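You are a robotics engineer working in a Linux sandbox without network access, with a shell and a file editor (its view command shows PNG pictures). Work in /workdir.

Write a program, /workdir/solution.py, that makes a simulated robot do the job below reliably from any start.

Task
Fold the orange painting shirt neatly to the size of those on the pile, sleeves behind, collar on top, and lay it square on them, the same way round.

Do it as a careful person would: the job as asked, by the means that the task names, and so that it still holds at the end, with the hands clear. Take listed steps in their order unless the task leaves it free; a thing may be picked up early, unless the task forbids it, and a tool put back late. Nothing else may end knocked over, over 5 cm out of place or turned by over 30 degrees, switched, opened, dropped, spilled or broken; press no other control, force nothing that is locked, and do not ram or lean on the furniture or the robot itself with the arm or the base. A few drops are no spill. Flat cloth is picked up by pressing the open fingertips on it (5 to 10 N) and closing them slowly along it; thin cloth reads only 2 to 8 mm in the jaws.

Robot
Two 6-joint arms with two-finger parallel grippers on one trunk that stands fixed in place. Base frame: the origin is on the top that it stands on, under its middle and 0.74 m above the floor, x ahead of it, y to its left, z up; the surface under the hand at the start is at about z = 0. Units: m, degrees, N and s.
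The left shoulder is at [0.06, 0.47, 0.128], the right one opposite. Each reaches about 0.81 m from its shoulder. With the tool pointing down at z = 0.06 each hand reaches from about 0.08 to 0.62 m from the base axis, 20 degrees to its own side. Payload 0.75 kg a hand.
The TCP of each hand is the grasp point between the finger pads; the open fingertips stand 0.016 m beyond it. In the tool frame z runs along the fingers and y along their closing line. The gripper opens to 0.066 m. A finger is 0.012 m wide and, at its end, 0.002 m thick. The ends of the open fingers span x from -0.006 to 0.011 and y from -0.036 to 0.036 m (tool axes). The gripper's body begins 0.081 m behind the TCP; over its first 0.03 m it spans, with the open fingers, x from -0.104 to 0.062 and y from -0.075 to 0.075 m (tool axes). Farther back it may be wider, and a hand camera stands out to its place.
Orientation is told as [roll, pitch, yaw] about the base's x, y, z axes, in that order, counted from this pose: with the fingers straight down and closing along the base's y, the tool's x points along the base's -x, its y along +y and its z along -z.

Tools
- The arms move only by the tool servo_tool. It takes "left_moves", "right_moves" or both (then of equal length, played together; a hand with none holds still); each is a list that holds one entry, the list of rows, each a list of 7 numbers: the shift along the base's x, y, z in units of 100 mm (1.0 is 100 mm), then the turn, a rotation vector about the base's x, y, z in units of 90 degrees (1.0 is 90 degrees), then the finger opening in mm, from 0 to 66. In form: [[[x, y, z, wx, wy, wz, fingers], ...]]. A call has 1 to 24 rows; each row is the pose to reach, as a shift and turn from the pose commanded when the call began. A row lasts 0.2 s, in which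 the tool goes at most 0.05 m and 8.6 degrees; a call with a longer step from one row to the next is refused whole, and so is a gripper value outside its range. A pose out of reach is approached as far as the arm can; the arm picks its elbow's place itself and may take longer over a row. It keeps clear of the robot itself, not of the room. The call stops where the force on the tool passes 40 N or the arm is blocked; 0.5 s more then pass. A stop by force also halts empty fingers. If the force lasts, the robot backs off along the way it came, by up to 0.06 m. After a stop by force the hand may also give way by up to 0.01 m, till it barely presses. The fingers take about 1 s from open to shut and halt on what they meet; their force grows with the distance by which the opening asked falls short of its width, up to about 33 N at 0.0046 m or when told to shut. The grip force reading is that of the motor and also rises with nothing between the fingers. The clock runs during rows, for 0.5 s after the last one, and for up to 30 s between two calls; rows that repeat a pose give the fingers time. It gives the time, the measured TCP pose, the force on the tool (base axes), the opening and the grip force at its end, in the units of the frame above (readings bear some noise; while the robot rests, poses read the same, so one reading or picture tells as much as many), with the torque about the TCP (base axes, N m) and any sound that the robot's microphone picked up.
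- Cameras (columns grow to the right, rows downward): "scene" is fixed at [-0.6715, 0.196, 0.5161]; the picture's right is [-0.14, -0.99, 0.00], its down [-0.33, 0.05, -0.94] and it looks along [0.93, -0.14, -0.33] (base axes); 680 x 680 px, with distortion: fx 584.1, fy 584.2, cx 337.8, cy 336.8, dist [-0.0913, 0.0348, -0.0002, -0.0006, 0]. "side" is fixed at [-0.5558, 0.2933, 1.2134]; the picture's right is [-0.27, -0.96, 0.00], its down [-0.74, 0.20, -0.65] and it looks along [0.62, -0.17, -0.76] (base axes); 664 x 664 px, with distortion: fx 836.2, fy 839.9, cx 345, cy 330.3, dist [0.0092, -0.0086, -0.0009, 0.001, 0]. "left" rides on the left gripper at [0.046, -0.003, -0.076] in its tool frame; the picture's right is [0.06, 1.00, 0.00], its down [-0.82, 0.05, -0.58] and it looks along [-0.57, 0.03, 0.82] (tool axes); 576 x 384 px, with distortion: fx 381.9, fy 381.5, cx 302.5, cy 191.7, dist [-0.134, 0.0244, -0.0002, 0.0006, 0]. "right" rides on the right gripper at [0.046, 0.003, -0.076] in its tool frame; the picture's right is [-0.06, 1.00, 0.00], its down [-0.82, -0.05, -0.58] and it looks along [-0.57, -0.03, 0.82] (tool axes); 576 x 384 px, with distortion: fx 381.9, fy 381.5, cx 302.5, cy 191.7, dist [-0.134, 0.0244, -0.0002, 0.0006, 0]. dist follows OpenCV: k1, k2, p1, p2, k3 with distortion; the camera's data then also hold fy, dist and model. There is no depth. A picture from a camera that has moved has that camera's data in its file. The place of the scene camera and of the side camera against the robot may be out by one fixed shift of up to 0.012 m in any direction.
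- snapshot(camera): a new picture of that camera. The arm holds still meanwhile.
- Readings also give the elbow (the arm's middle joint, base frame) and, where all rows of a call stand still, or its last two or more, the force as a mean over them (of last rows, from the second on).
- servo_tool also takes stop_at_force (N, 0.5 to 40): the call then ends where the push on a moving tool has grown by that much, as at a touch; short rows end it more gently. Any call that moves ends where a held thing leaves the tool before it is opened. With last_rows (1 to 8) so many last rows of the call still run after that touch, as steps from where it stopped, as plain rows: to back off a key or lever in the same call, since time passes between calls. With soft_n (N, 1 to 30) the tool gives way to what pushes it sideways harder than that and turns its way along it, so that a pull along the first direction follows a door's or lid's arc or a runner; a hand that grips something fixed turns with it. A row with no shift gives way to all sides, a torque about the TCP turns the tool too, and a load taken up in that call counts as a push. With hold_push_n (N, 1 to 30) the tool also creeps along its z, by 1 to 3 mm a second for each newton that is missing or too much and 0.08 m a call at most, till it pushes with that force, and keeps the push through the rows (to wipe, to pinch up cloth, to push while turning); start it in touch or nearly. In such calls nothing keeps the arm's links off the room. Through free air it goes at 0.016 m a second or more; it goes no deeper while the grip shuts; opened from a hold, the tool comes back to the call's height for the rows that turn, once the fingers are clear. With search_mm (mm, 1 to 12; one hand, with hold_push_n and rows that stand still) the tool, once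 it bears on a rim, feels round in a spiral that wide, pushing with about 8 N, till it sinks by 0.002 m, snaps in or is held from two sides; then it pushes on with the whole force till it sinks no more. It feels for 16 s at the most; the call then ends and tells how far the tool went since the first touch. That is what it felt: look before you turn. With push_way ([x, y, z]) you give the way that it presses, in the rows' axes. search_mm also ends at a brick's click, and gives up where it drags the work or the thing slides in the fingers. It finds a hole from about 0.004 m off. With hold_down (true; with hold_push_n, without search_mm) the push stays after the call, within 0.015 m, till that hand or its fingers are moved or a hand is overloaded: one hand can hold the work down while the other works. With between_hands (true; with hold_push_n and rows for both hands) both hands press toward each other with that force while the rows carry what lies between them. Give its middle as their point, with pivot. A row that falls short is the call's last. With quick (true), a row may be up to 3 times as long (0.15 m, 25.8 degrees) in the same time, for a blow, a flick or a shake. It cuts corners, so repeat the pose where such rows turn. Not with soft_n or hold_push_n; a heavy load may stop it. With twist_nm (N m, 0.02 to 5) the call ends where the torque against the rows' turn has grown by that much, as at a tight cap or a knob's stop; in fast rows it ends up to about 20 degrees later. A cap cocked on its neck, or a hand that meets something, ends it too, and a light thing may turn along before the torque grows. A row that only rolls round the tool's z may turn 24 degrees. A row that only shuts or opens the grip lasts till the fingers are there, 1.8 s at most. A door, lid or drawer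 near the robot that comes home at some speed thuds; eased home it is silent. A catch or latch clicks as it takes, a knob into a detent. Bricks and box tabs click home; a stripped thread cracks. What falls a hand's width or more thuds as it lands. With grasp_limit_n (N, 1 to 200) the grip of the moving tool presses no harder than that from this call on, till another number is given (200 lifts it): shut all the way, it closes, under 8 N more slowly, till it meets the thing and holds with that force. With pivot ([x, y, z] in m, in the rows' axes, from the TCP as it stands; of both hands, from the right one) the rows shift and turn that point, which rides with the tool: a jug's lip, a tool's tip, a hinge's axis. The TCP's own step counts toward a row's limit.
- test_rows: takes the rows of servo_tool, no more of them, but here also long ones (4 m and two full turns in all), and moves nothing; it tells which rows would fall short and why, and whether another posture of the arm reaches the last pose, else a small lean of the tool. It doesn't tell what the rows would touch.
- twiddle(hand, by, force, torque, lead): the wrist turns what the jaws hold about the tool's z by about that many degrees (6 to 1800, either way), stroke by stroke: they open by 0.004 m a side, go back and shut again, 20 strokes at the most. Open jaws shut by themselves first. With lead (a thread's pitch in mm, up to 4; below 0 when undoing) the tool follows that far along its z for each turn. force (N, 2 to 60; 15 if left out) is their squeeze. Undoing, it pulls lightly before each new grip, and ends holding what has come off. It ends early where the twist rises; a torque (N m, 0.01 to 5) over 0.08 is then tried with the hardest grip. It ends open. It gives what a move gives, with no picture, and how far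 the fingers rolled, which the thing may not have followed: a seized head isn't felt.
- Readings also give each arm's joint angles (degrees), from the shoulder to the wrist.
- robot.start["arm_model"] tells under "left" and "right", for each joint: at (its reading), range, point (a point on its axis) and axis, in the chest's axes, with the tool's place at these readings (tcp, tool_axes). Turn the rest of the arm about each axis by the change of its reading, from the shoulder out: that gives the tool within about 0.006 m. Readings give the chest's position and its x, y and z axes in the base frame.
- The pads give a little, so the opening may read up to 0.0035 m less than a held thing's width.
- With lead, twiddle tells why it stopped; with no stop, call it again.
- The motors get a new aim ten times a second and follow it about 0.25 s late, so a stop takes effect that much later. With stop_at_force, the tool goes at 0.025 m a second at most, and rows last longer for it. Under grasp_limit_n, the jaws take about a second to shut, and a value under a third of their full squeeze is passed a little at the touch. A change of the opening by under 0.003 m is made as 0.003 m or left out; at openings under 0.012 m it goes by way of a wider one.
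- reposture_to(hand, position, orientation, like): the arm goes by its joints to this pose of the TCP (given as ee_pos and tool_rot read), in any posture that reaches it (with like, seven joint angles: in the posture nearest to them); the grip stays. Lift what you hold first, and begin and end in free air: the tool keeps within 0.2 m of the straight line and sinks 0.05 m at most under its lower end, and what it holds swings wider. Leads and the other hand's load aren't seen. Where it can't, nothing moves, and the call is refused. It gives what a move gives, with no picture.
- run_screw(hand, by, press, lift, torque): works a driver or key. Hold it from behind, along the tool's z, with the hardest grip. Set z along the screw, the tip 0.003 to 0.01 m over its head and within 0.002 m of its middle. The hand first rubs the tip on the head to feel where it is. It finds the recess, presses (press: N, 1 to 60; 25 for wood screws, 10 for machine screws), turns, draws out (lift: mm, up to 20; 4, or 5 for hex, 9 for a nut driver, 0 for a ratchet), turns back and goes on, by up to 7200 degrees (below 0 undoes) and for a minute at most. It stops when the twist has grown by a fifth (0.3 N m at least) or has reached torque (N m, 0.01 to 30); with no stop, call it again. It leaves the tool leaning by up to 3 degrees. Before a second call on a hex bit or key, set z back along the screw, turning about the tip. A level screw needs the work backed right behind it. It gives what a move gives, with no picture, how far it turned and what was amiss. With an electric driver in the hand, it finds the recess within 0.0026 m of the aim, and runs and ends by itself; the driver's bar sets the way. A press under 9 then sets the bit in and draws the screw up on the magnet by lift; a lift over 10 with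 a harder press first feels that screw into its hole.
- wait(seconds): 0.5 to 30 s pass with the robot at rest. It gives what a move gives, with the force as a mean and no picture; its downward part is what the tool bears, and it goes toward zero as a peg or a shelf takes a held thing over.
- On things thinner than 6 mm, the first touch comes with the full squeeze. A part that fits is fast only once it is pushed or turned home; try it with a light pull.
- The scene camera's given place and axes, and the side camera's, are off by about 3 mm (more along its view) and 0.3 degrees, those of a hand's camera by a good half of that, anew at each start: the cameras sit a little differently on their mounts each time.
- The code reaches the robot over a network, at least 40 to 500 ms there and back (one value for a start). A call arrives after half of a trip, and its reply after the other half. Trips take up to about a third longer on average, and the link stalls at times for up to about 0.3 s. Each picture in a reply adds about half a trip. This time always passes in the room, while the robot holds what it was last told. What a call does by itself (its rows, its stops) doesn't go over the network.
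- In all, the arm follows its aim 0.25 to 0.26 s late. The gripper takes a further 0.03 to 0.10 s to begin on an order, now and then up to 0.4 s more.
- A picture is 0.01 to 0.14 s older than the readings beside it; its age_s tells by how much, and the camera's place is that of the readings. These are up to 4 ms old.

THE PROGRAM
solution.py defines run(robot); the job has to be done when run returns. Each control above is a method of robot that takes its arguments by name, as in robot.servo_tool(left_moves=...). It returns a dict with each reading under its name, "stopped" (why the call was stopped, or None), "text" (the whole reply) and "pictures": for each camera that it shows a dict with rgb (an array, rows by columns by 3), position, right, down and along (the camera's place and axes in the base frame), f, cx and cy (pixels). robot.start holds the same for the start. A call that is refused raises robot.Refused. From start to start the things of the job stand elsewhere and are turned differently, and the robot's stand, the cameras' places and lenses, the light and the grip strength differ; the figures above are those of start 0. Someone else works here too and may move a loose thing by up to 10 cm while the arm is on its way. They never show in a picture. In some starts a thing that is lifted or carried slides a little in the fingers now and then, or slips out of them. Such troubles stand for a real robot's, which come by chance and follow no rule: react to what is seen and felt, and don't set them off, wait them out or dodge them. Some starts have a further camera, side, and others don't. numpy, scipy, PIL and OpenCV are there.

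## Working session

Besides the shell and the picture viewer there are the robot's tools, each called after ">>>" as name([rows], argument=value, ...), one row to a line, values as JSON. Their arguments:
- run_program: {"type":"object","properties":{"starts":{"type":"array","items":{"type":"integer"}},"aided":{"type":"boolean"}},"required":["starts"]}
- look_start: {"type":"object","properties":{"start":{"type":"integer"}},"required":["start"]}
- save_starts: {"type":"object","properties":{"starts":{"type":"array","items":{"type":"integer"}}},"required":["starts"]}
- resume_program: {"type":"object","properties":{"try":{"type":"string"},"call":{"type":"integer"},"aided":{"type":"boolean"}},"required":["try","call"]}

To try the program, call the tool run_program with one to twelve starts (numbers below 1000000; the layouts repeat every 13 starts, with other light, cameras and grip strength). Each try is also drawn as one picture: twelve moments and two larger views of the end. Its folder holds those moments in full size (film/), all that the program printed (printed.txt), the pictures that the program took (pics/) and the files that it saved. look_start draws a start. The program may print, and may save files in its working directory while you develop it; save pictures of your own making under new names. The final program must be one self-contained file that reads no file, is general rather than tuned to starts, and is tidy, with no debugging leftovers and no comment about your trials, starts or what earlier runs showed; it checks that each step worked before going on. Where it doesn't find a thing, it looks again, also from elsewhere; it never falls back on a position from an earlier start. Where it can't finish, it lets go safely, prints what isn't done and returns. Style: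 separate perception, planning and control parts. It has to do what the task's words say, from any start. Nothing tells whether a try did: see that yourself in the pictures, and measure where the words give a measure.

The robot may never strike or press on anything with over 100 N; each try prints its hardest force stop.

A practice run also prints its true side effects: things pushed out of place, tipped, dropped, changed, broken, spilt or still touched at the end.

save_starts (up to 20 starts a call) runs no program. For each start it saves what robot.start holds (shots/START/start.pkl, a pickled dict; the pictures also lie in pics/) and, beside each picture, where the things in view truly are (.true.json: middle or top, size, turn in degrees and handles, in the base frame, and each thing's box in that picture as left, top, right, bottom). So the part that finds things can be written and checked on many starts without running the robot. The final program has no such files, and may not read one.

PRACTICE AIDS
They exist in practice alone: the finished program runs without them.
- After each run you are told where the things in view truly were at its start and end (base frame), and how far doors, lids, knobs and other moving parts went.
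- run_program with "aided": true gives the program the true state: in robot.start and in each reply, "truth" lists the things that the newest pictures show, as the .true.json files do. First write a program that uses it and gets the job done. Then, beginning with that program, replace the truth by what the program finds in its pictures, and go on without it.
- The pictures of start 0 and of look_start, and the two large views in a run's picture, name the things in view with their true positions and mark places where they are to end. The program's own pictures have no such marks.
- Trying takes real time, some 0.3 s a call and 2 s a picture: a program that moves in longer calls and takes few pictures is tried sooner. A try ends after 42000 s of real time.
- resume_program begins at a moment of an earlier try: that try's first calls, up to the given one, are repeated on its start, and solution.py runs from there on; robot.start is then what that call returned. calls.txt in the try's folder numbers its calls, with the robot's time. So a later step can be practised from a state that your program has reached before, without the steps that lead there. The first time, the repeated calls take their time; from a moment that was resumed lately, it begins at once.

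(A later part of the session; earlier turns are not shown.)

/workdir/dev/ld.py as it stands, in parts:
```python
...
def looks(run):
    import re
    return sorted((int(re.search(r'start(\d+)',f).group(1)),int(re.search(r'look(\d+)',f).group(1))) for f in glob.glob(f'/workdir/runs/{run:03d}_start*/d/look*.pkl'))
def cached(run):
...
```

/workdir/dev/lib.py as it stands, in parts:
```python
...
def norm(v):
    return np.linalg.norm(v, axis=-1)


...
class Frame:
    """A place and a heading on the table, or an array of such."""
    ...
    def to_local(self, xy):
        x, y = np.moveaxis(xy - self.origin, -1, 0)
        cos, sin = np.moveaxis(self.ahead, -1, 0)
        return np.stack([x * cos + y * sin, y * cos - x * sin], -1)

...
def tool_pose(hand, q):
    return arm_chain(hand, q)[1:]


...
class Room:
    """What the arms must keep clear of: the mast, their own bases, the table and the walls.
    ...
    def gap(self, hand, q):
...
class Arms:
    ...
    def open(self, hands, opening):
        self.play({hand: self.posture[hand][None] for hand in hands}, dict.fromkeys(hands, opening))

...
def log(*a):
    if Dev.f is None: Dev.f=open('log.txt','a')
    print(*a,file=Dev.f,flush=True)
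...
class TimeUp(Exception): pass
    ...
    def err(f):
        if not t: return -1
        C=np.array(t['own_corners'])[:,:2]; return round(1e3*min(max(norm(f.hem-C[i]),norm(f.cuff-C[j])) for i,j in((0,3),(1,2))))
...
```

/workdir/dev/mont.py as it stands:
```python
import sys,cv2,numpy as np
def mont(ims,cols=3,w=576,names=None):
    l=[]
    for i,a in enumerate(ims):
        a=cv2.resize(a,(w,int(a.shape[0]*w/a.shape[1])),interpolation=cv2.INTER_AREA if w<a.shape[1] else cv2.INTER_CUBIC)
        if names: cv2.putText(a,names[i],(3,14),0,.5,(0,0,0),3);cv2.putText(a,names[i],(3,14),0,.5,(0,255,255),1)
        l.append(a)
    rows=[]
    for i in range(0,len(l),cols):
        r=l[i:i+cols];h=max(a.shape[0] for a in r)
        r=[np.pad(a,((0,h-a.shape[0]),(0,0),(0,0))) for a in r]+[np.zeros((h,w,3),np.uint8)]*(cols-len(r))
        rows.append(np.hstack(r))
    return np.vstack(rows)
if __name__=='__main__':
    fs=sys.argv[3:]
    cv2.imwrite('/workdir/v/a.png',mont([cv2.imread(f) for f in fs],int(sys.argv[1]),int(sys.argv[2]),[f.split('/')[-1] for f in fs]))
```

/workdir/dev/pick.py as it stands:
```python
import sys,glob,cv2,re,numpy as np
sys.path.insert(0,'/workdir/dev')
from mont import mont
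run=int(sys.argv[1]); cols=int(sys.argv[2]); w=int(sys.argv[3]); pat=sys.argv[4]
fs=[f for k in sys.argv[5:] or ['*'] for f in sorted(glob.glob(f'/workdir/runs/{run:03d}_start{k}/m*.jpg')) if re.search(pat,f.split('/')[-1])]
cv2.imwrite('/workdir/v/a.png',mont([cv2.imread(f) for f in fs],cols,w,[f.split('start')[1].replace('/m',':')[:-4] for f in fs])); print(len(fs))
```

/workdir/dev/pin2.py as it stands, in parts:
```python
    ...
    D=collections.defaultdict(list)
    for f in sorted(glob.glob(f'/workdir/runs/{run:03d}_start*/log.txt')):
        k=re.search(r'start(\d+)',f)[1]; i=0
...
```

View /workdir/v/a.png

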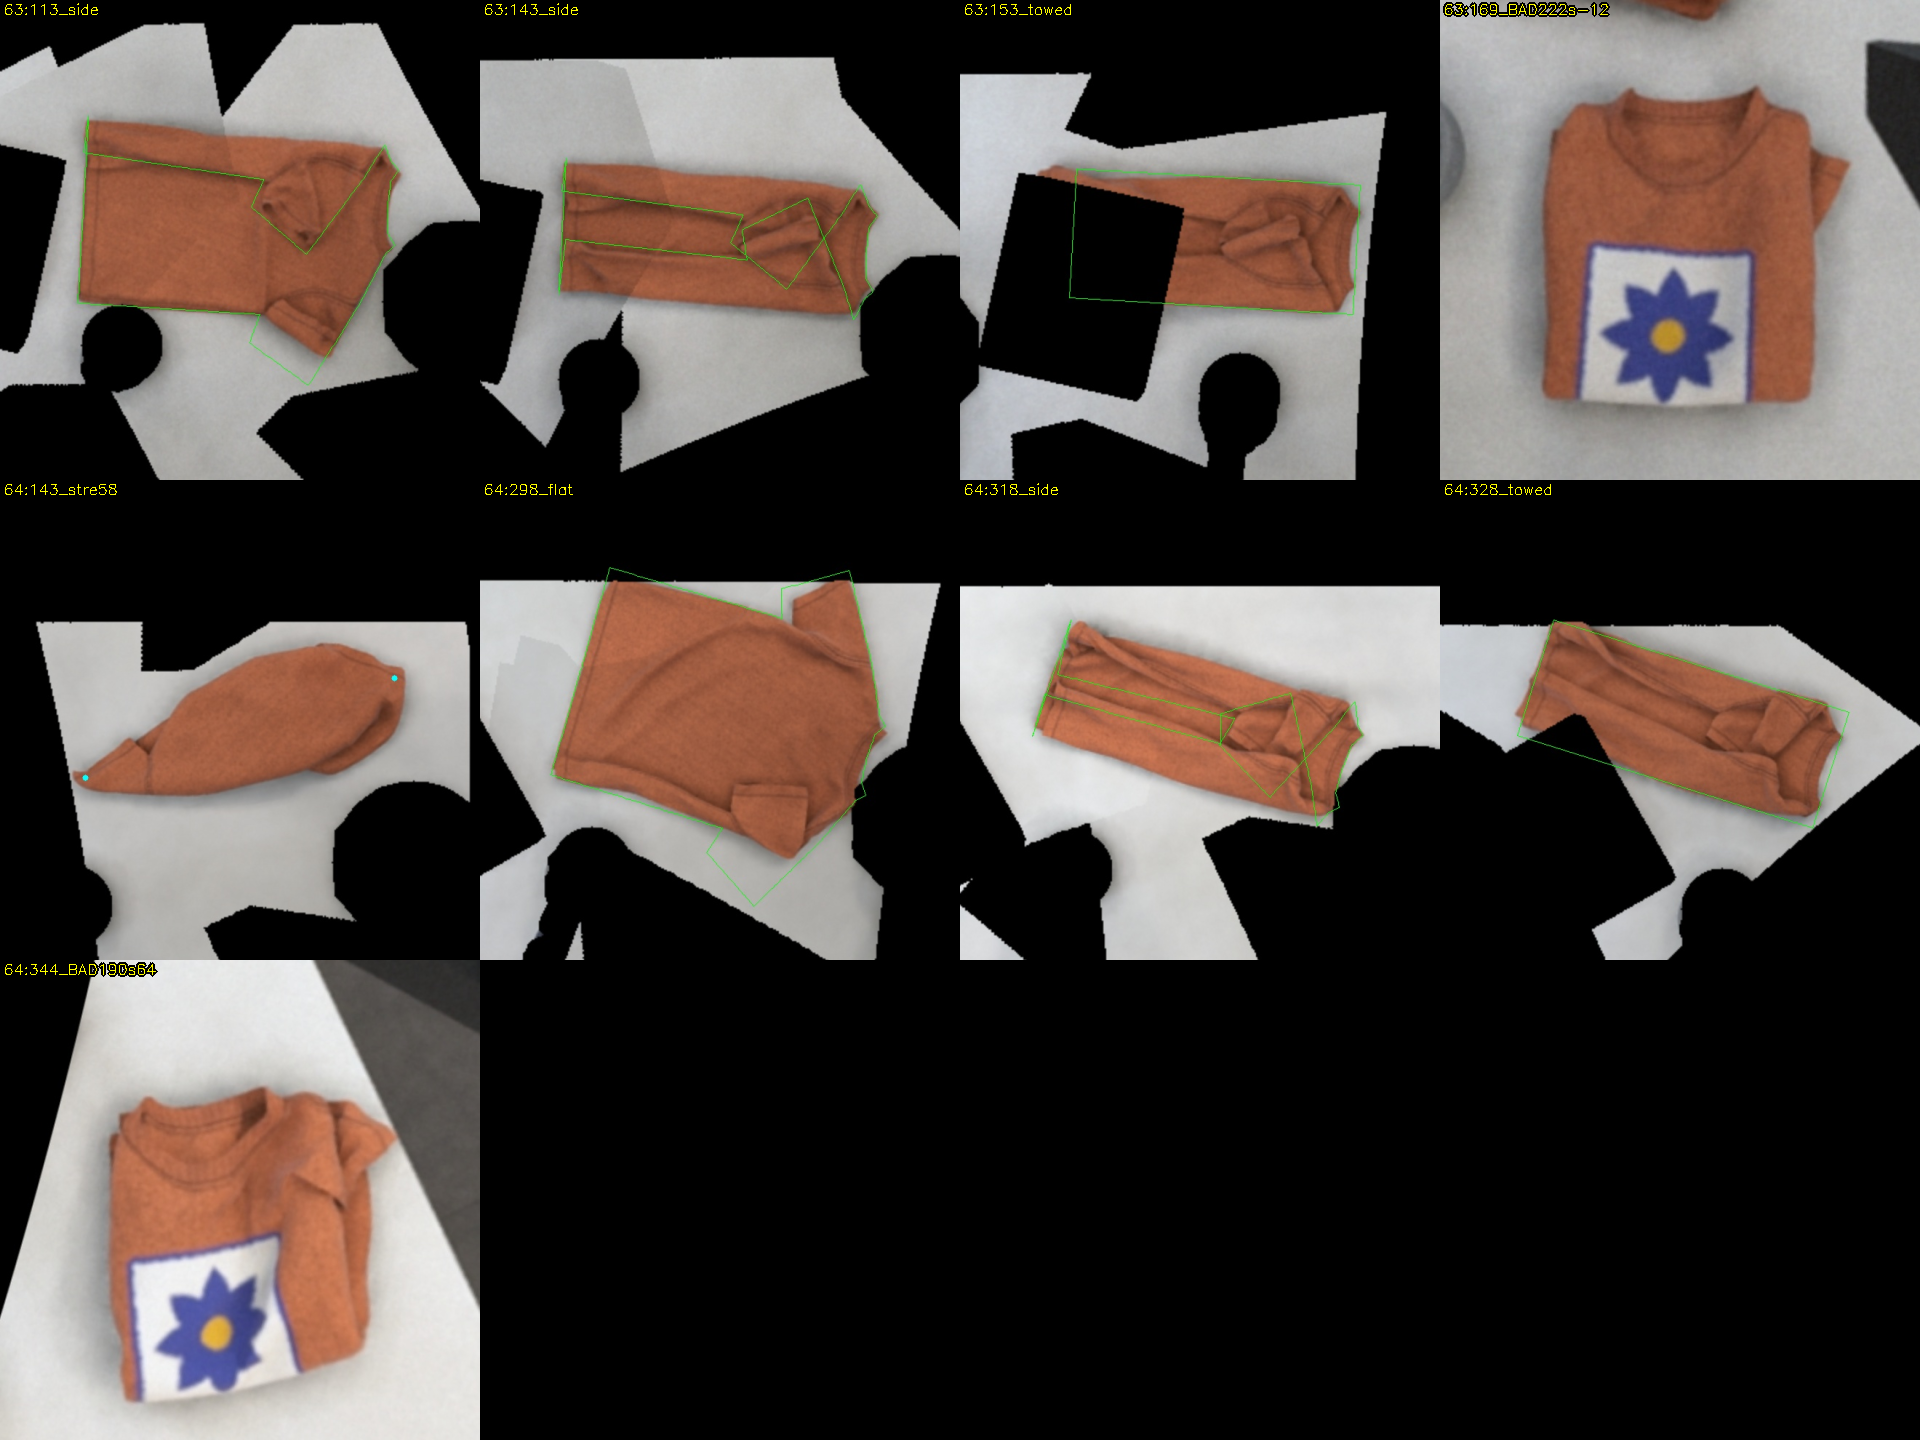

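```bash
cd /workdir/runs; for k in 52 55 53 54 58 59 62; do echo == $k; grep -A14 "^MOVE carrying" 021_start$k/log.txt | grep -v "q tip\|^held" | sed 's/ C \[.*//' | cut -c1-190 | head -12; done
```

```text
== 52
MOVE carrying 2.29 28 from [[0.334, 0.039, 0.004], [0.203, 0.024, 0.004]] to [[0.261, -0.086, 0.065], [0.278, -0.217, 0.065]]
#187 t=409.4 r=4996 l n=2 tip [0.352 0.041 0.008] err [0.8 1.6 4.4] q [ 55  58  36   3 103 -30] F [-0.3, -1.3, 2.3] w 53.6 0.1  
#187 t=409.4 r=4996 r n=2 tip [0.185 0.022 0.008] err [-2.   1.7  3.9] q [ 81  43  65 -14  80 -10] F [0.1, 0.6, 2.3] w 53.8 0.0  
#188 t=412.6 PINCH l [0.34   0.0421 0.0081] aim [0.3344 0.0388 0.008 ] F [4.8, -6.1, 9.5] w 7.3 20.8 
#188 t=412.6 PINCH r [0.1986 0.023  0.004 ] aim [0.2032 0.0242 0.008 ] F [-1.4, -4.2, 5.8] w 3.6 17.0 
#189 t=416.9 r=5262 l n=18 tip [ 0.172 -0.057  0.218] err [-1.5  1.3 -3.1] q [74 35 38 10 98 60] F [0.5, -3.3, 0.2] w 6.2 18.1  
#189 t=416.9 r=5262 r n=18 tip [ 0.136 -0.184  0.218] err [0.4 0.5 0.4] q [ 92 -17 110 -23  83 -69] F [-0.7, 2.6, 1.8] w 3.4 32.3  
#190 t=425.9 r=5545 l n=17 tip [ 0.258 -0.061  0.14 ] err [ 1.   0.3 -3.3] q [66 38 47  8 85 73] F [-0.4, 1.7, -1.8] w 26.3 0.0  
#190 t=425.9 r=5545 r n=17 tip [ 0.281 -0.242  0.14 ] err [ 0.8  0.6 -0.3] q [  50  -21  128   -7   51 -132] F [-0.1, 0.2, -2.0] w 26.3 0.0  
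#192 view right [[0.265, -0.064, 0.043], [0.178, -0.064, 0.019], [0.171, -0.198, 0.043], [0.167, -0.141, 0.047]] [0.33, -0.133, 0.043] 0.29 0.089
== 55
MOVE carrying 2.9 29 from [[0.289, -0.06, 0.004], [0.157, -0.071, 0.004]] to [[0.294, -0.223, 0.064], [0.353, -0.341, 0.064]]
#372 t=786.1 r=8941 l n=2 tip [ 0.307 -0.058  0.008] err [-0.4 -0.5  6. ] q [ 61  59  33  12  89 -24] F [-2.6, 6.7, 0.2] w 54.0 0.1  
#372 t=786.1 r=8941 r n=2 tip [ 0.14  -0.075  0.008] err [-0.4 -4.4 -0.5] q [ 78   7 129   5  17 147] F [0.4, -3.3, 0.5] w 53.6 0.0  
#373 t=789.1 PINCH l [ 0.2959 -0.064   0.0032] aim [ 0.2887 -0.0599  0.008 ] F [4.9, -8.0, 9.3] w 5.9 19.5 
#373 t=789.1 PINCH r [ 0.1554 -0.0705  0.0043] aim [ 0.1572 -0.0708  0.008 ] F [-1.5, -3.5, 8.2] w 4.4 10.9 
#374 t=793.6 r=9076 l n=20 tip [ 0.186 -0.23   0.222] err [-2.4  0.9  0.8] q [79 40 45  2 42 82] F [0.5, 0.2, 1.1] w 5.2 33.0  
#374 t=793.6 r=9076 r n=20 tip [ 0.194 -0.359  0.222] err [ 0.1  0.  -3.7] q [ 24 -36 121  12  96  21] F [-0.2, -0.7, -0.4] w 4.1 10.3  
#375 t=798.6 r=9166 l n=19 tip [ 0.282 -0.201  0.139] err [ 1.2  0.2 -8.4] q [70 45 46  6 44 92] F [0.9, -4.9, -1.7] w 25.9 0.1  
#375 t=798.6 r=9166 r n=19 tip [ 0.365 -0.363  0.139] err [ 0.9  0.6 -6.6] q [ 13   0 105  10  83 -16] F [0.5, 0.4, -1.7] w 25.9 0.1  
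#377 view right [[0.319, -0.233, 0.043], [0.188, -0.233, 0.009], [0.26, -0.388, 0.042], [0.242, -0.31, 0.043]] [0.367, -0.262, 0.043] 0.31 0.087
== 53
MOVE carrying 3.15 29 from [[0.259, -0.02, 0.004], [0.131, -0.026, 0.004]] to [[0.172, -0.206, 0.064], [0.153, -0.332, 0.064]]
#233 t=561.1 r=6556 l n=2 tip [ 0.277 -0.019  0.008] err [ 0.3 -1.   6.4] q [ 63  57  38   7  98 -25] F [0.7, -1.6, 1.6] w 53.9 0.1  
#233 t=561.1 r=6556 r n=2 tip [ 0.114 -0.031  0.008] err [-2.3 -0.8  1.8] q [ 84  14 116  -6  29 162] F [0.3, -2.7, -0.1] w 54.2 0.1  
#234 t=564.3 PINCH l [ 0.2599 -0.0234  0.0001] aim [ 0.2589 -0.0199  0.008 ] F [2.6, -4.9, 10.2] w 6.5 17.7 
#234 t=564.3 PINCH r [ 0.1247 -0.0223  0.0036] aim [ 0.1311 -0.0259  0.008 ] F [-1.8, -3.3, 10.2] w 4.3 16.9 
#235 t=569.6 r=6789 l n=23 tip [ 0.069 -0.141  0.225] err [-2.3 -1.   3.1] q [87 33 44  6 74 62] F [0.1, -1.8, 2.2] w 6.2 16.6  
#235 t=569.6 r=6789 r n=23 tip [ 0.015 -0.255  0.225] err [-0.9 -0.1 -5.2] q [108 -34 119  -7  86 133] F [0.0, 2.5, 2.1] w 3.1 33.4  
#236 t=575.2 r=6963 l n=22 tip [ 0.176 -0.181  0.139] err [ 4.9  2.5 -7.5] q [78 43 44  5 61 68] F [0.6, -1.0, -1.7] w 26.4 0.0  
#236 t=575.2 r=6963 r n=22 tip [ 0.149 -0.357  0.139] err [-2.4 -1.9 -8.6] q [ 21  -6 128  21 107   8] F [-0.6, -0.7, -1.9] w 26.0 0.0  
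#238 view right [[0.233, -0.228, 0.05], [0.2, -0.289, 0.047], [0.079, -0.232, 0.046], [0.086, -0.282, 0.062]] [0.228, -0.252, 0.043] 0.26 0.083
== 54
MOVE carrying 3.53 28 from [[0.144, 0.026, 0.004], [0.258, 0.009, 0.004]] to [[0.165, 0.198, 0.066], [0.189, 0.312, 0.066]]
#159 t=342.7 r=3743 r n=2 tip [0.126 0.029 0.008] err [-1.1  1.   2.4] q [ 87  48  55 -10  91   8] F [-1.0, 1.2, 7.4] w 53.6 0.2  
#159 t=342.7 r=3743 l n=2 tip [0.276 0.005 0.008] err [ 0.2 -0.2  2.8] q [ 53  31  92  40  51 -69] F [0.5, 0.2, 1.8] w 54.0 0.4  
#160 t=345.8 PINCH r [0.1423 0.0289 0.0088] aim [0.1438 0.026  0.008 ] F [-0.8, 0.7, 12.1] w 7.6 18.9 
#160 t=345.8 PINCH l [0.2634 0.0049 0.0091] aim [0.2584 0.0086 0.008 ] F [3.2, -2.9, 7.7] w 6.8 17.1 
#161 t=350.1 r=4091 r n=18 tip [0.271 0.122 0.227] err [ 0.   1.7 -8.9] q [ 74  35  41 -10  72 -71] F [2.0, 9.0, 1.4] w 6.5 16.1  
#161 t=350.1 r=4091 l n=18 tip [0.335 0.219 0.227] err [-0.6  0.1 -4.1] q [36 -2 90 11 86  3] F [2.1, -1.0, 0.5] w 5.0 33.4  
#162 t=354.8 r=4290 r n=17 tip [0.16  0.174 0.141] err [ 0.1  1.1 -1.9] q [ 84  43  44  -7  65 -82] F [1.1, 7.5, 0.8] w 25.6 0.1  
#162 t=354.8 r=4290 l n=17 tip [0.194 0.336 0.141] err [ 0.5  0.2 -2. ] q [ 29 -27 131  14  83  14] F [-0.5, 0.0, -2.1] w 25.9 0.0  
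#164 view left [[0.133, 0.25, 0.049], [0.147, 0.279, 0.05], [0.201, 0.202, 0.055], [0.282, 0.259, 0.053]] [0.109, 0.265, 0.043] 0.25 0.084
== 58
MOVE carrying 2.45 29 from [[0.129, 0.02, 0.004], [0.26, 0.018, 0.004]] to [[0.195, 0.192, 0.064], [0.187, 0.323, 0.064]]
#149 t=334.2 r=3770 r n=2 tip [0.111 0.021 0.008] err [-0.3 -0.9  2. ] q [ 89  57  40 -11 107   1] F [0.2, -0.1, 1.1] w 54.1 0.1  
#149 t=334.2 r=3770 l n=2 tip [0.278 0.018 0.008] err [ 0.6 -0.7  5. ] q [ 62  48  54   5  92 -30] F [0.6, 0.0, 1.2] w 53.8 0.3  
#150 t=337.5 PINCH r [0.1296 0.0179 0.0076] aim [0.1292 0.0202 0.008 ] F [0.5, -5.9, 5.7] w 6.1 12.5 
#150 t=337.5 PINCH l [0.265  0.0184 0.0106] aim [0.2602 0.0179 0.008 ] F [2.8, -3.2, 9.4] w 6.7 15.3 
#151 t=342.2 r=4121 r n=19 tip [0.302 0.154 0.224] err [ 2.3 -2.4  0.4] q [ 71  36  45  -7  55 -89] F [-0.2, 1.6, 1.0] w 4.5 27.6  
#151 t=342.2 r=4121 l n=19 tip [0.339 0.277 0.224] err [ 0.1 -1.1  0.8] q [26  1 87 13 99 10] F [3.8, -1.3, 1.1] w 4.8 27.5  
#152 t=347.0 r=4324 r n=18 tip [0.196 0.168 0.139] err [ 1.2 -1.2 -5.5] q [  79   41   48   -3   61 -102] F [0.2, 2.4, -1.7] w 25.6 0.0  
#152 t=347.0 r=4324 l n=18 tip [0.186 0.348 0.139] err [ 0.7 -0.5  1.5] q [ 21 -25 132  18  88  19] F [-0.8, 0.2, -2.0] w 25.6 0.0  
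#154 view left [[0.13, 0.239, 0.047], [0.143, 0.286, 0.055], [0.233, 0.224, 0.054], [0.24, 0.299, 0.047]] [0.116, 0.265, 0.043] 0.27 0.088
== 59
MOVE carrying 3.81 29 from [[0.254, 0.013, 0.004], [0.115, 0.012, 0.004]] to [[0.213, -0.161, 0.064], [0.238, -0.298, 0.064]]
#155 t=362.1 r=4422 l n=2 tip [0.272 0.014 0.008] err [-1.9 -1.   3.1] q [ 64  53  45   4 100 -27] F [0.2, -1.0, 1.6] w 54.0 0.0  
#155 t=362.1 r=4422 r n=2 tip [0.098 0.015 0.008] err [0.3 1.  4. ] q [ 88  60  36  -7 112   9] F [0.8, 0.4, 0.5] w 54.0 0.1  
#156 t=365.4 PINCH l [0.2537 0.0117 0.0053] aim [0.2543 0.0135 0.008 ] F [2.0, -3.7, 7.9] w 6.1 18.5 
#156 t=365.4 PINCH r [0.1158 0.013  0.0052] aim [0.1153 0.0116 0.008 ] F [-1.1, 3.2, 12.1] w 6.1 19.3 
#157 t=370.3 r=4735 l n=20 tip [ 0.116 -0.124  0.22 ] err [-2.9 -0.8 -4.6] q [81 35 40 10 82 66] F [1.5, -9.6, 1.9] w 4.9 32.9  
#157 t=370.3 r=4735 r n=20 tip [ 0.081 -0.258  0.22 ] err [ 1.1  0.5 -0.6] q [ 93 -35 121  -8  85 -72] F [0.8, 2.4, 0.9] w 4.6 32.9  
#158 t=375.2 r=4884 l n=19 tip [ 0.208 -0.137  0.139] err [-1.2 -0.8 -0.9] q [74 42 44  7 72 83] F [1.2, -5.5, 0.7] w 25.8 0.0  
#158 t=375.2 r=4884 r n=19 tip [ 0.243 -0.323  0.139] err [ 0.  -1.  -1.6] q [  27  -22  127   14   77 -158] F [0.3, -0.3, -2.3] w 25.5 0.1  
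#160 view right [[0.263, -0.194, 0.045], [0.248, -0.258, 0.051], [0.153, -0.224, 0.047], [0.152, -0.247, 0.054]] [0.28, -0.217, 0.043] 0.26 0.093
== 62
MOVE carrying 3.52 30 from [[0.273, 0.016, 0.004], [0.145, 0.016, 0.004]] to [[0.213, -0.181, 0.064], [0.275, -0.293, 0.064]]
#295 t=544.2 r=5921 l n=2 tip [0.291 0.016 0.008] err [-0.9 -1.  -1.6] q [ 62  56  41   3 102 -30] F [1.8, -4.4, -0.1] w 54.0 0.4  
#295 t=544.2 r=5921 r n=2 tip [0.127 0.017 0.008] err [-0.7  0.4  2.9] q [ 87  54  45 -12 103  -1] F [-0.2, 1.2, 0.7] w 54.0 0.0  
#296 t=547.3 PINCH l [0.2772 0.015  0.0049] aim [0.273 0.016 0.008] F [2.8, -5.6, 8.8] w 6.4 20.8 
#296 t=547.3 PINCH r [0.1418 0.0166 0.0046] aim [0.145  0.0165 0.008 ] F [-1.1, -0.5, 11.9] w 6.0 18.5 
#297 t=551.9 r=6251 l n=20 tip [ 0.141 -0.154  0.225] err [-0.1 -0.5 -9. ] q [79 36 41 10 71 71] F [1.6, -9.2, 2.4] w 5.2 33.3  
#297 t=551.9 r=6251 r n=20 tip [ 0.127 -0.278  0.226] err [-1.   0.7 -1.6] q [ 94 -38 123 -22  88 -77] F [0.2, 1.1, 1.6] w 4.0 32.6  
#298 t=559.1 r=6513 l n=20 tip [ 0.201 -0.159  0.139] err [ 3.  -0.4 -5.5] q [ 76  40  48   2  63 104] F [2.2, -7.9, 1.5] w 26.4 0.0  
#298 t=559.1 r=6513 r n=20 tip [ 0.287 -0.315  0.139] err [-1.  -0.8 -2.1] q [  30  -25  129    7   61 -160] F [-0.2, 0.1, -2.1] w 26.4 0.1  
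#300 view right [[0.273, -0.184, 0.049], [0.287, -0.233, 0.052], [0.207, -0.279, 0.049], [0.216, -0.29, 0.061]] [0.3, -0.207, 0.043] 0.26 0.081
```

```bash
cd /workdir/dev; ./py pick.py 21 5 390 'packet|piled' 52 55 53 54 58 59 62
```

```text
15
```

View /workdir/v/a.png

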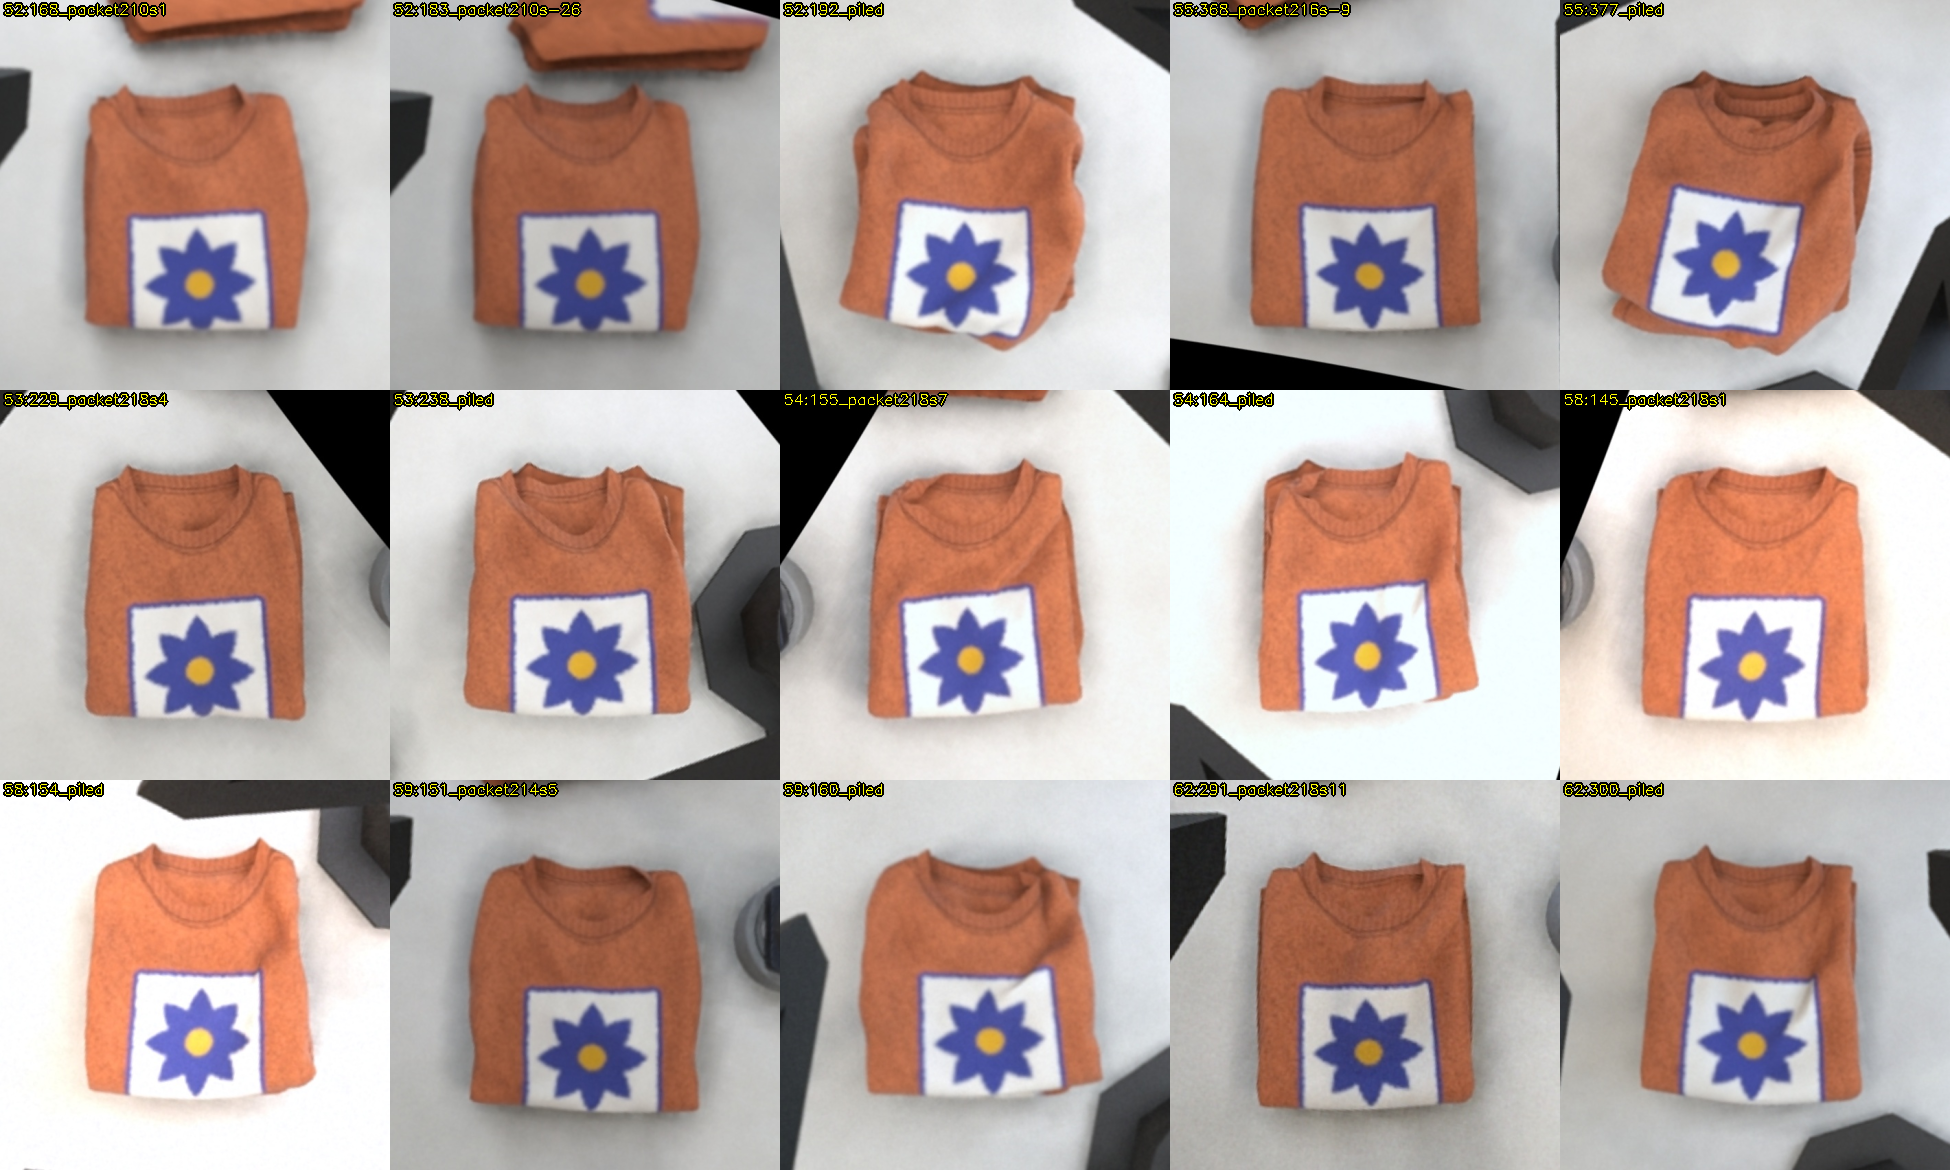

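```bash
cd /workdir/dev; cat > t9.py <<'EOF'
from ld import *
import re,ast
for run in (17,20,21):
  for f in sorted(glob.glob(f'/workdir/runs/{run:03d}_start*/log.txt')):
    k=re.search(r'start(\d+)',f)[1]; out=''; C=None
    for l in open(f):
        if ' view ' in l and '[[' in l: C=np.array(ast.literal_eval(l[l.index('[['):l.index(']]')+2]))
        if l.startswith('LIE flat'): flat=norm(C[0]-C[1])
        if l.startswith(('STRIP','TOWED','PACKET')):
            m=re.search(r'\[\s*(\S+)\s+([-\d.]+)\s*\] (\S+) L (\S+) W (\S+).*widths \[(.*?)\]',l); F=Frame([float(m[1]),float(m[2])],np.radians(float(m[3])))
            ln=F.to_local(C[:2,:2])[:,1]*(-1 if l[0]=='P' else 1)
            if l[0]=='S': out+=f'\n{run} {k} flat {flat*1e3:.0f} w {[round(float(x)*1e3) for x in m[6].split()]}'
            out+=f' {l[0]} {ln[0]*1e3:.0f},{ln[1]*1e3:.0f}'+(f' w {[round(float(x)*1e3) for x in m[6].split()]}' if l[0]=='P' else '')
    print(out,end='')
print()
# near-mast set-downs
R=[]
for run in (17,20,21):
  for f in sorted(glob.glob(f'/workdir/runs/{run:03d}_start*/log.txt')):
    for l in open(f):
        m=re.match(r'#(\d+) t=\S+ r=\d+ (\w) n=\S+ tip \[(.*?)\] err.*?q \[(.*?)\].* w (\S+)',l)
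        if m:
            tip=np.array(m[3].split(),float); q=np.radians(np.array(m[4].split(),float)); h='left' if m[2]=='l' else 'right'
            if (norm(tip[:2])<.112 and tip[2]<.04) or 'meet the robot' in l:
                _,A=tool_pose(h,q); w=float(m[5])/2e3
                R.append((norm(tip[:2]),f"{run} {re.search(r'start(\d+)',f)[1]} #{m[1]} {m[2]} {tip} r {norm(tip[:2]):.3f} finger {min(norm((tip+s*w*A[:,1])[:2]) for s in(1,-1)):.3f} open {min(norm((tip+s*.036*A[:,1])[:2]) for s in(1,-1)):.3f} z {A[:,2].round(2)} w {m[5]} gap {Room().gap(h,q):.3f} {'FAIL' if 'meet the' in l else ''}"))
for r in sorted(R): print(r[1])
EOF
./py t9.py
```

```text
17 27 flat 266 w [159, 177, 168] S -45,36 T -36,43 P -56,20 w [187, 188, 182]
17 27 flat 272 w [159, 181, 183] S -46,27
17 29 flat 286 w [165, 189, 189] S -20,32
17 30 flat 284 w [167, 194, 194] S -33,25 T -29,27 T -32,27 T -33,28
17 33 flat 299 w [163, 185, 181] S -37,34 T -22,30 P -5,29 w [191, 195, 189]
17 33 flat 302 w [187, 196, 191] S -48,46 T -36,36 P -53,42 w [207, 209, 209]
17 35 flat 280 w [170, 185, 188] S -40,35
17 36 flat 277 w [173, 190, 191] S -28,22 T -7,47 P 1,43 w [203, 207, 207]
17 38 flat 301 w [151, 175, 177] S -26,7
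20 39 flat 259 w [160, 186, 184] S -27,47 T -16,49 P -52,42 w [195, 195, 175]
20 41 flat 279 w [159, 166, 161] S -23,10 T -12,19 T -8,24 T -6,25
20 42 flat 282 w [153, 170, 171] S -26,9 T -4,39 T 3,33 T 1,29 P -33,7 w [181, 183, 181]
20 42 flat 262 w [149, 170, 167] S -33,17
20 45 flat 234 w [164, 177, 175] S -50,52 T -42,52 P -60,32 w [177, 183, 165] P 46,50 w [151, 212, 166]
20 46 flat 258 w [164, 184, 180] S -26,44 T -22,34 P -13,45 w [182, 180, 174]
20 48 flat 306 w [187, 179, 175] S -45,21 T -48,16 P -40,34 w [185, 199, 207] P -40,34 w [185, 202, 195]
20 49 flat 281 w [166, 175, 167] S -44,21 T -32,16 T -35,14 P -41,13 w [184, 183, 176] P -29,22 w [192, 189, 177]
20 50 flat 296 w [160, 180, 177] S -28,26 T -3,38 P 6,43 w [181, 182, 182] P 39,94 w [178, 246, 214]
21 52 flat 252 w [165, 178, 175] S -26,42 T -13,56 P -38,42 w [183, 195, 182] P -32,13 w [184, 195, 183]
21 53 flat 287 w [173, 183, 173] S -40,25 T -40,25 P -48,22 w [189, 187, 179]
21 54 flat 287 w [167, 176, 169] S -7,19 T 0,29 T -1,28 P -18,12 w [185, 180, 169]
21 55 flat 297 w [171, 183, 185] S -23,27 T -14,26 T -15,28 T -6,40
21 55 flat 293 w [185, 191, 185] S -44,39 T -39,37 P -43,27 w [198, 192, 186]
21 56 flat 281 w [169, 170, 161] S -24,15 T -15,24 P -19,24 w [177, 189, 153]
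21 56 flat 302 w [171, 183, 180] S -22,27 T -21,26 P -21,40 w [187, 187, 191]
21 58 flat 288 w [176, 184, 179] S -32,25 T -24,30 P -23,25 w [195, 191, 177]
21 59 flat 291 w [181, 187, 184] S -34,35 T -26,37 P -26,34 w [197, 201, 188]
21 61 flat 256 w [171, 182, 175] S -38,44 T -37,52 T -41,50 T -40,52
21 62 flat 296 w [177, 185, 181] S -35,25 T -22,43 P -39,26 w [189, 187, 181]
21 63 flat 278 w [175, 178, 172] S -14,43 T -3,74 P -14,104 w [189, 189, 209]
21 64 flat 245 w [164, 170, 166] S -6,80 T 16,96 P -6,112 w [173, 184, 183]
20 51 #172 l [0.07  0.003 0.075] r 0.070 finger 0.055 open 0.039 z [-0.18 -0.54 -0.82] w 31.9 gap 0.009 FAIL
20 51 #139 l [0.07  0.005 0.073] r 0.070 finger 0.056 open 0.039 z [-0.18 -0.54 -0.82] w 31.9 gap 0.008 FAIL
20 51 #119 l [0.071 0.003 0.072] r 0.071 finger 0.056 open 0.040 z [-0.18 -0.54 -0.82] w 31.9 gap 0.009 FAIL
20 51 #214 l [0.071 0.003 0.074] r 0.071 finger 0.056 open 0.040 z [-0.18 -0.53 -0.83] w 31.9 gap 0.010 FAIL
20 51 #88 l [0.071 0.003 0.081] r 0.071 finger 0.057 open 0.040 z [-0.17 -0.55 -0.82] w 31.9 gap 0.014 FAIL
20 51 #99 l [0.071 0.003 0.073] r 0.071 finger 0.056 open 0.040 z [-0.17 -0.55 -0.82] w 31.9 gap 0.010 FAIL
20 51 #110 l [0.071 0.004 0.076] r 0.071 finger 0.057 open 0.040 z [-0.18 -0.52 -0.84] w 31.9 gap 0.009 FAIL
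20 51 #161 l [0.071 0.004 0.076] r 0.071 finger 0.057 open 0.040 z [-0.17 -0.53 -0.83] w 31.9 gap 0.011 FAIL
20 51 #192 l [0.071 0.004 0.074] r 0.071 finger 0.057 open 0.040 z [-0.19 -0.53 -0.83] w 31.9 gap 0.007 FAIL
20 51 #225 l [0.071 0.004 0.074] r 0.071 finger 0.057 open 0.040 z [-0.18 -0.53 -0.83] w 31.9 gap 0.010 FAIL
20 51 #150 l [0.071 0.005 0.073] r 0.071 finger 0.057 open 0.040 z [-0.18 -0.53 -0.83] w 31.9 gap 0.010 FAIL
20 51 #181 l [0.071 0.005 0.073] r 0.071 finger 0.057 open 0.040 z [-0.17 -0.53 -0.83] w 31.9 gap 0.011 FAIL
20 51 #203 l [0.071 0.005 0.074] r 0.071 finger 0.057 open 0.040 z [-0.17 -0.53 -0.83] w 31.9 gap 0.010 FAIL
20 51 #236 l [0.071 0.005 0.074] r 0.071 finger 0.057 open 0.040 z [-0.17 -0.55 -0.82] w 31.9 gap 0.010 FAIL
20 51 #128 l [0.072 0.003 0.076] r 0.072 finger 0.057 open 0.041 z [-0.18 -0.54 -0.82] w 31.9 gap 0.010 FAIL
21 63 #282 l [0.073 0.031 0.032] r 0.079 finger 0.062 open 0.049 z [-0.01 -0.42 -0.91] w 38.8 gap 0.009 FAIL
21 63 #283 l [0.073 0.031 0.032] r 0.079 finger 0.062 open 0.049 z [-0.01 -0.42 -0.91] w 38.8 gap 0.009 
21 63 #117 l [0.071 0.037 0.026] r 0.080 finger 0.064 open 0.053 z [-0.03 -0.43 -0.9 ] w 39.1 gap 0.007 FAIL
21 63 #118 l [0.071 0.037 0.026] r 0.080 finger 0.064 open 0.053 z [-0.03 -0.43 -0.9 ] w 39.1 gap 0.007 
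21 63 #127 l [0.07  0.039 0.024] r 0.080 finger 0.065 open 0.054 z [-0.04 -0.41 -0.91] w 39.1 gap 0.009 FAIL
21 63 #128 l [0.07  0.039 0.024] r 0.080 finger 0.065 open 0.054 z [-0.04 -0.41 -0.91] w 39.1 gap 0.009 
21 63 #317 r [0.069 0.042 0.008] r 0.081 finger 0.066 open 0.054 z [-0.59  0.3  -0.75] w 36.1 gap -0.000 
21 63 #302 l [0.074 0.033 0.01 ] r 0.081 finger 0.065 open 0.053 z [-0.04 -0.5  -0.87] w 38.8 gap 0.009 FAIL
21 63 #303 l [0.074 0.033 0.01 ] r 0.081 finger 0.065 open 0.053 z [-0.04 -0.5  -0.87] w 38.8 gap 0.009 
21 63 #292 l [0.075 0.031 0.028] r 0.081 finger 0.064 open 0.050 z [-0.02 -0.49 -0.87] w 38.8 gap 0.010 FAIL
21 63 #293 l [0.075 0.031 0.028] r 0.081 finger 0.064 open 0.050 z [-0.02 -0.49 -0.87] w 38.8 gap 0.010 
21 63 #137 l [0.072 0.04  0.004] r 0.082 finger 0.067 open 0.056 z [-0.04 -0.48 -0.88] w 39.1 gap 0.009 
20 44 #227 l [0.071 0.049 0.004] r 0.086 finger 0.076 open 0.067 z [-0.1  -0.49 -0.87] w 32.0 gap 0.012 
20 50 #105 l [0.08  0.04  0.004] r 0.089 finger 0.079 open 0.070 z [-0.16 -0.43 -0.89] w 31.8 gap 0.016 
21 59 #119 r [ 0.066 -0.061  0.004] r 0.090 finger 0.077 open 0.069 z [-0.01  0.39 -0.92] w 39.1 gap 0.011 
17 38 #109 l [0.08  0.043 0.004] r 0.091 finger 0.081 open 0.072 z [-0.15 -0.45 -0.88] w 31.5 gap 0.019 
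17 31 #254 l [0.075 0.053 0.004] r 0.092 finger 0.082 open 0.072 z [-0.08 -0.4  -0.91] w 31.9 gap 0.014 
20 44 #177 l [0.075 0.053 0.004] r 0.092 finger 0.082 open 0.073 z [-0.1  -0.46 -0.88] w 31.6 gap 0.016 
17 38 #133 l [0.085 0.039 0.004] r 0.094 finger 0.080 open 0.065 z [-0.03 -0.42 -0.91] w 31.9 gap 0.015 
17 36 #165 r [ 0.082 -0.046  0.004] r 0.094 finger 0.083 open 0.072 z [-0.11  0.4  -0.91] w 32.0 gap 0.021 
21 62 #221 r [ 0.082 -0.046  0.004] r 0.094 finger 0.083 open 0.076 z [-0.13  0.37 -0.92] w 38.8 gap 0.011 
17 27 #123 r [ 0.076 -0.061  0.004] r 0.097 finger 0.089 open 0.081 z [-0.1   0.41 -0.91] w 31.8 gap 0.014 
21 55 #337 r [ 0.075 -0.063  0.004] r 0.098 finger 0.084 open 0.074 z [ 0.01  0.39 -0.92] w 38.9 gap 0.017 
21 62 #235 r [ 0.092 -0.034  0.004] r 0.098 finger 0.085 open 0.076 z [-0.12  0.27 -0.95] w 39.2 gap 0.008 
17 31 #228 r [0.091 0.038 0.004] r 0.099 finger 0.098 open 0.101 z [-0.23 -0.13 -0.96] w 31.7 gap 0.026 
17 38 #77 r [0.087 0.047 0.004] r 0.099 finger 0.099 open 0.103 z [-0.21 -0.12 -0.97] w 31.9 gap 0.029 
21 59 #155 r [0.098 0.015 0.008] r 0.099 finger 0.074 open 0.066 z [ 0.1  -0.47 -0.88] w 54.0 gap 0.012 
21 57 #332 l [0.037 0.092 0.004] r 0.099 finger 0.090 open 0.086 z [ 0.09 -0.47 -0.88] w 38.9 gap 0.018 
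20 50 #129 l [0.091 0.04  0.004] r 0.099 finger 0.086 open 0.070 z [-0.02 -0.33 -0.94] w 31.9 gap 0.021 
20 44 #149 l [0.047 0.088 0.004] r 0.100 finger 0.085 open 0.067 z [-0.31  0.05 -0.95] w 31.6 gap 0.016 
20 44 #189 l [0.087 0.049 0.004] r 0.100 finger 0.090 open 0.081 z [-0.14 -0.4  -0.9 ] w 32.0 gap 0.025 
20 44 #241 l [0.09  0.044 0.004] r 0.100 finger 0.090 open 0.080 z [-0.15 -0.39 -0.91] w 32.0 gap 0.023 
21 55 #313 r [ 0.069 -0.073  0.004] r 0.100 finger 0.093 open 0.089 z [-0.11  0.37 -0.92] w 38.9 gap 0.014 
17 33 #129 r [ 0.092 -0.041  0.004] r 0.101 finger 0.087 open 0.070 z [-0.01  0.43 -0.9 ] w 31.9 gap 0.022 
21 56 #151 r [ 0.094 -0.041  0.004] r 0.103 finger 0.086 open 0.072 z [-0.02  0.3  -0.95] w 38.7 gap 0.020 
17 33 #226 r [ 0.093 -0.045  0.004] r 0.103 finger 0.089 open 0.072 z [ 0.02  0.41 -0.91] w 31.7 gap 0.025 
17 36 #189 r [ 0.093 -0.045  0.004] r 0.103 finger 0.089 open 0.072 z [ 0.01  0.41 -0.91] w 32.0 gap 0.025 
21 57 #142 r [0.036 0.097 0.008] r 0.103 finger 0.086 open 0.070 z [-0.33  0.04 -0.94] w 35.8 gap 0.018 
21 53 #197 r [ 0.078 -0.068  0.004] r 0.103 finger 0.090 open 0.080 z [-0.    0.31 -0.95] w 39.1 gap 0.018 
21 52 #111 r [ 0.104 -0.001  0.004] r 0.104 finger 0.087 open 0.073 z [-0.12  0.28 -0.95] w 39.0 gap 0.022 
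20 40 #316 r [ 0.081 -0.067  0.004] r 0.105 finger 0.097 open 0.089 z [-0.11  0.42 -0.9 ] w 31.9 gap 0.025 
21 61 #235 r [ 0.061 -0.086  0.004] r 0.105 finger 0.099 open 0.097 z [-0.08  0.39 -0.92] w 39.2 gap 0.013 
21 56 #143 r [ 0.098 -0.039  0.004] r 0.105 finger 0.088 open 0.074 z [-0.02  0.32 -0.95] w 39.0 gap 0.021 
21 62 #259 r [ 0.1   -0.037  0.004] r 0.107 finger 0.089 open 0.074 z [-0.01  0.31 -0.95] w 38.8 gap 0.016 
21 54 #117 l [0.084 0.066 0.004] r 0.107 finger 0.094 open 0.084 z [-0.02 -0.23 -0.97] w 38.9 gap 0.018 
17 30 #121 r [ 0.098 -0.043  0.004] r 0.107 finger 0.093 open 0.076 z [-0.    0.33 -0.94] w 32.0 gap 0.022 
20 42 #95 r [ 0.081 -0.07   0.004] r 0.107 finger 0.099 open 0.092 z [-0.1   0.38 -0.92] w 31.8 gap 0.025 
20 45 #95 l [0.086 0.064 0.004] r 0.107 finger 0.100 open 0.095 z [-0.17 -0.38 -0.91] w 31.9 gap 0.025 
20 49 #181 r [ 0.101 -0.037  0.004] r 0.108 finger 0.095 open 0.082 z [-0.07  0.23 -0.97] w 32.4 gap 0.020 
21 58 #113 l [0.073 0.08  0.004] r 0.108 finger 0.097 open 0.090 z [-0.02 -0.31 -0.95] w 38.7 gap 0.016 
21 55 #165 r [ 0.09  -0.061  0.004] r 0.109 finger 0.093 open 0.081 z [-0.    0.23 -0.97] w 38.9 gap 0.021 
21 57 #249 r [0.035 0.103 0.008] r 0.109 finger 0.091 open 0.073 z [-0.52  0.25 -0.82] w 35.6 gap 0.016 
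17 27 #277 r [ 0.087 -0.067  0.004] r 0.110 finger 0.097 open 0.084 z [ 0.01  0.26 -0.97] w 32.0 gap 0.023 
17 36 #224 r [ 0.11  -0.005  0.008] r 0.110 finger 0.089 open 0.077 z [ 0.03  0.49 -0.87] w 46.1 gap 0.021 
20 40 #260 r [ 0.091 -0.062  0.004] r 0.110 finger 0.101 open 0.091 z [-0.09  0.32 -0.94] w 31.7 gap 0.025 
17 27 #147 r [ 0.085 -0.07   0.004] r 0.110 finger 0.098 open 0.084 z [ 0.02  0.24 -0.97] w 32.0 gap 0.026 
21 61 #109 r [ 0.065 -0.089  0.004] r 0.110 finger 0.104 open 0.101 z [-0.09  0.4  -0.91] w 38.8 gap 0.021 
20 49 #205 r [ 0.103 -0.04   0.004] r 0.110 finger 0.096 open 0.079 z [-0.01  0.25 -0.97] w 31.8 gap 0.018 
20 49 #345 r [ 0.103 -0.041  0.004] r 0.111 finger 0.099 open 0.087 z [-0.05  0.17 -0.98] w 32.1 gap 0.019 
17 26 #70 r [0.179 0.027 0.009] r 0.181 finger 0.165 open 0.146 z [ 0.  0. -1.] w 31.8 gap 0.063 FAIL
21 63 #282 r [-0.029 -0.267  0.004] r 0.269 finger 0.268 open 0.268 z [-0.  0. -1.] w 39.1 gap 0.043 FAIL
21 63 #292 r [-0.029 -0.267  0.006] r 0.269 finger 0.267 open 0.267 z [ 0.01 -0.09 -1.  ] w 39.1 gap 0.046 FAIL
21 63 #302 r [-0.029 -0.268  0.004] r 0.270 finger 0.268 open 0.268 z [ 0.01 -0.09 -1.  ] w 39.1 gap 0.046 FAIL
21 63 #127 r [-0.009 -0.277  0.004] r 0.277 finger 0.277 open 0.278 z [-0.01 -0.18 -0.98] w 38.8 gap 0.035 FAIL
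21 63 #117 r [-0.009 -0.28   0.005] r 0.280 finger 0.280 open 0.281 z [-0.01 -0.16 -0.99] w 38.4 gap 0.036 FAIL
20 51 #88 r [-0.036 -0.317  0.073] r 0.319 finger 0.316 open 0.314 z [-0.13 -0.4  -0.91] w 31.9 gap 0.032 FAIL
20 51 #139 r [-0.038 -0.318  0.076] r 0.320 finger 0.317 open 0.315 z [-0.13 -0.4  -0.91] w 31.9 gap 0.032 FAIL
20 51 #110 r [-0.039 -0.318  0.076] r 0.320 finger 0.318 open 0.315 z [-0.13 -0.4  -0.91] w 31.9 gap 0.032 FAIL
20 51 #203 r [-0.036 -0.319  0.074] r 0.321 finger 0.318 open 0.316 z [-0.13 -0.41 -0.9 ] w 31.9 gap 0.026 FAIL
20 51 #225 r [-0.036 -0.319  0.073] r 0.321 finger 0.318 open 0.316 z [-0.13 -0.41 -0.9 ] w 31.9 gap 0.026 FAIL
20 51 #172 r [-0.038 -0.319  0.073] r 0.321 finger 0.318 open 0.316 z [-0.13 -0.39 -0.91] w 31.9 gap 0.028 FAIL
20 51 #128 r [-0.035 -0.32   0.074] r 0.322 finger 0.319 open 0.316 z [-0.14 -0.41 -0.9 ] w 31.9 gap 0.026 FAIL
20 51 #161 r [-0.036 -0.32   0.075] r 0.322 finger 0.319 open 0.317 z [-0.14 -0.39 -0.91] w 31.9 gap 0.027 FAIL
20 51 #99 r [-0.037 -0.32   0.072] r 0.322 finger 0.319 open 0.317 z [-0.13 -0.39 -0.91] w 31.9 gap 0.028 FAIL
20 51 #150 r [-0.038 -0.32   0.075] r 0.322 finger 0.319 open 0.317 z [-0.13 -0.41 -0.9 ] w 31.9 gap 0.026 FAIL
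20 51 #192 r [-0.038 -0.32   0.074] r 0.322 finger 0.319 open 0.317 z [-0.13 -0.41 -0.9 ] w 31.9 gap 0.026 FAIL
20 51 #119 r [-0.037 -0.321  0.076] r 0.323 finger 0.320 open 0.318 z [-0.13 -0.4  -0.91] w 31.9 gap 0.027 FAIL
20 51 #214 r [-0.037 -0.321  0.076] r 0.323 finger 0.321 open 0.318 z [-0.13 -0.4  -0.91] w 31.9 gap 0.027 FAIL
20 51 #181 r [-0.037 -0.322  0.077] r 0.324 finger 0.322 open 0.319 z [-0.13 -0.4  -0.91] w 31.9 gap 0.027 FAIL
20 51 #236 r [-0.039 -0.323  0.074] r 0.325 finger 0.323 open 0.321 z [-0.13 -0.38 -0.92] w 31.9 gap 0.030 FAIL
17 26 #70 l [0.208 0.466 0.016] r 0.510 finger 0.508 open 0.505 z [-0.19 -0.78 -0.6 ] w 31.8 gap -0.014 FAIL
```

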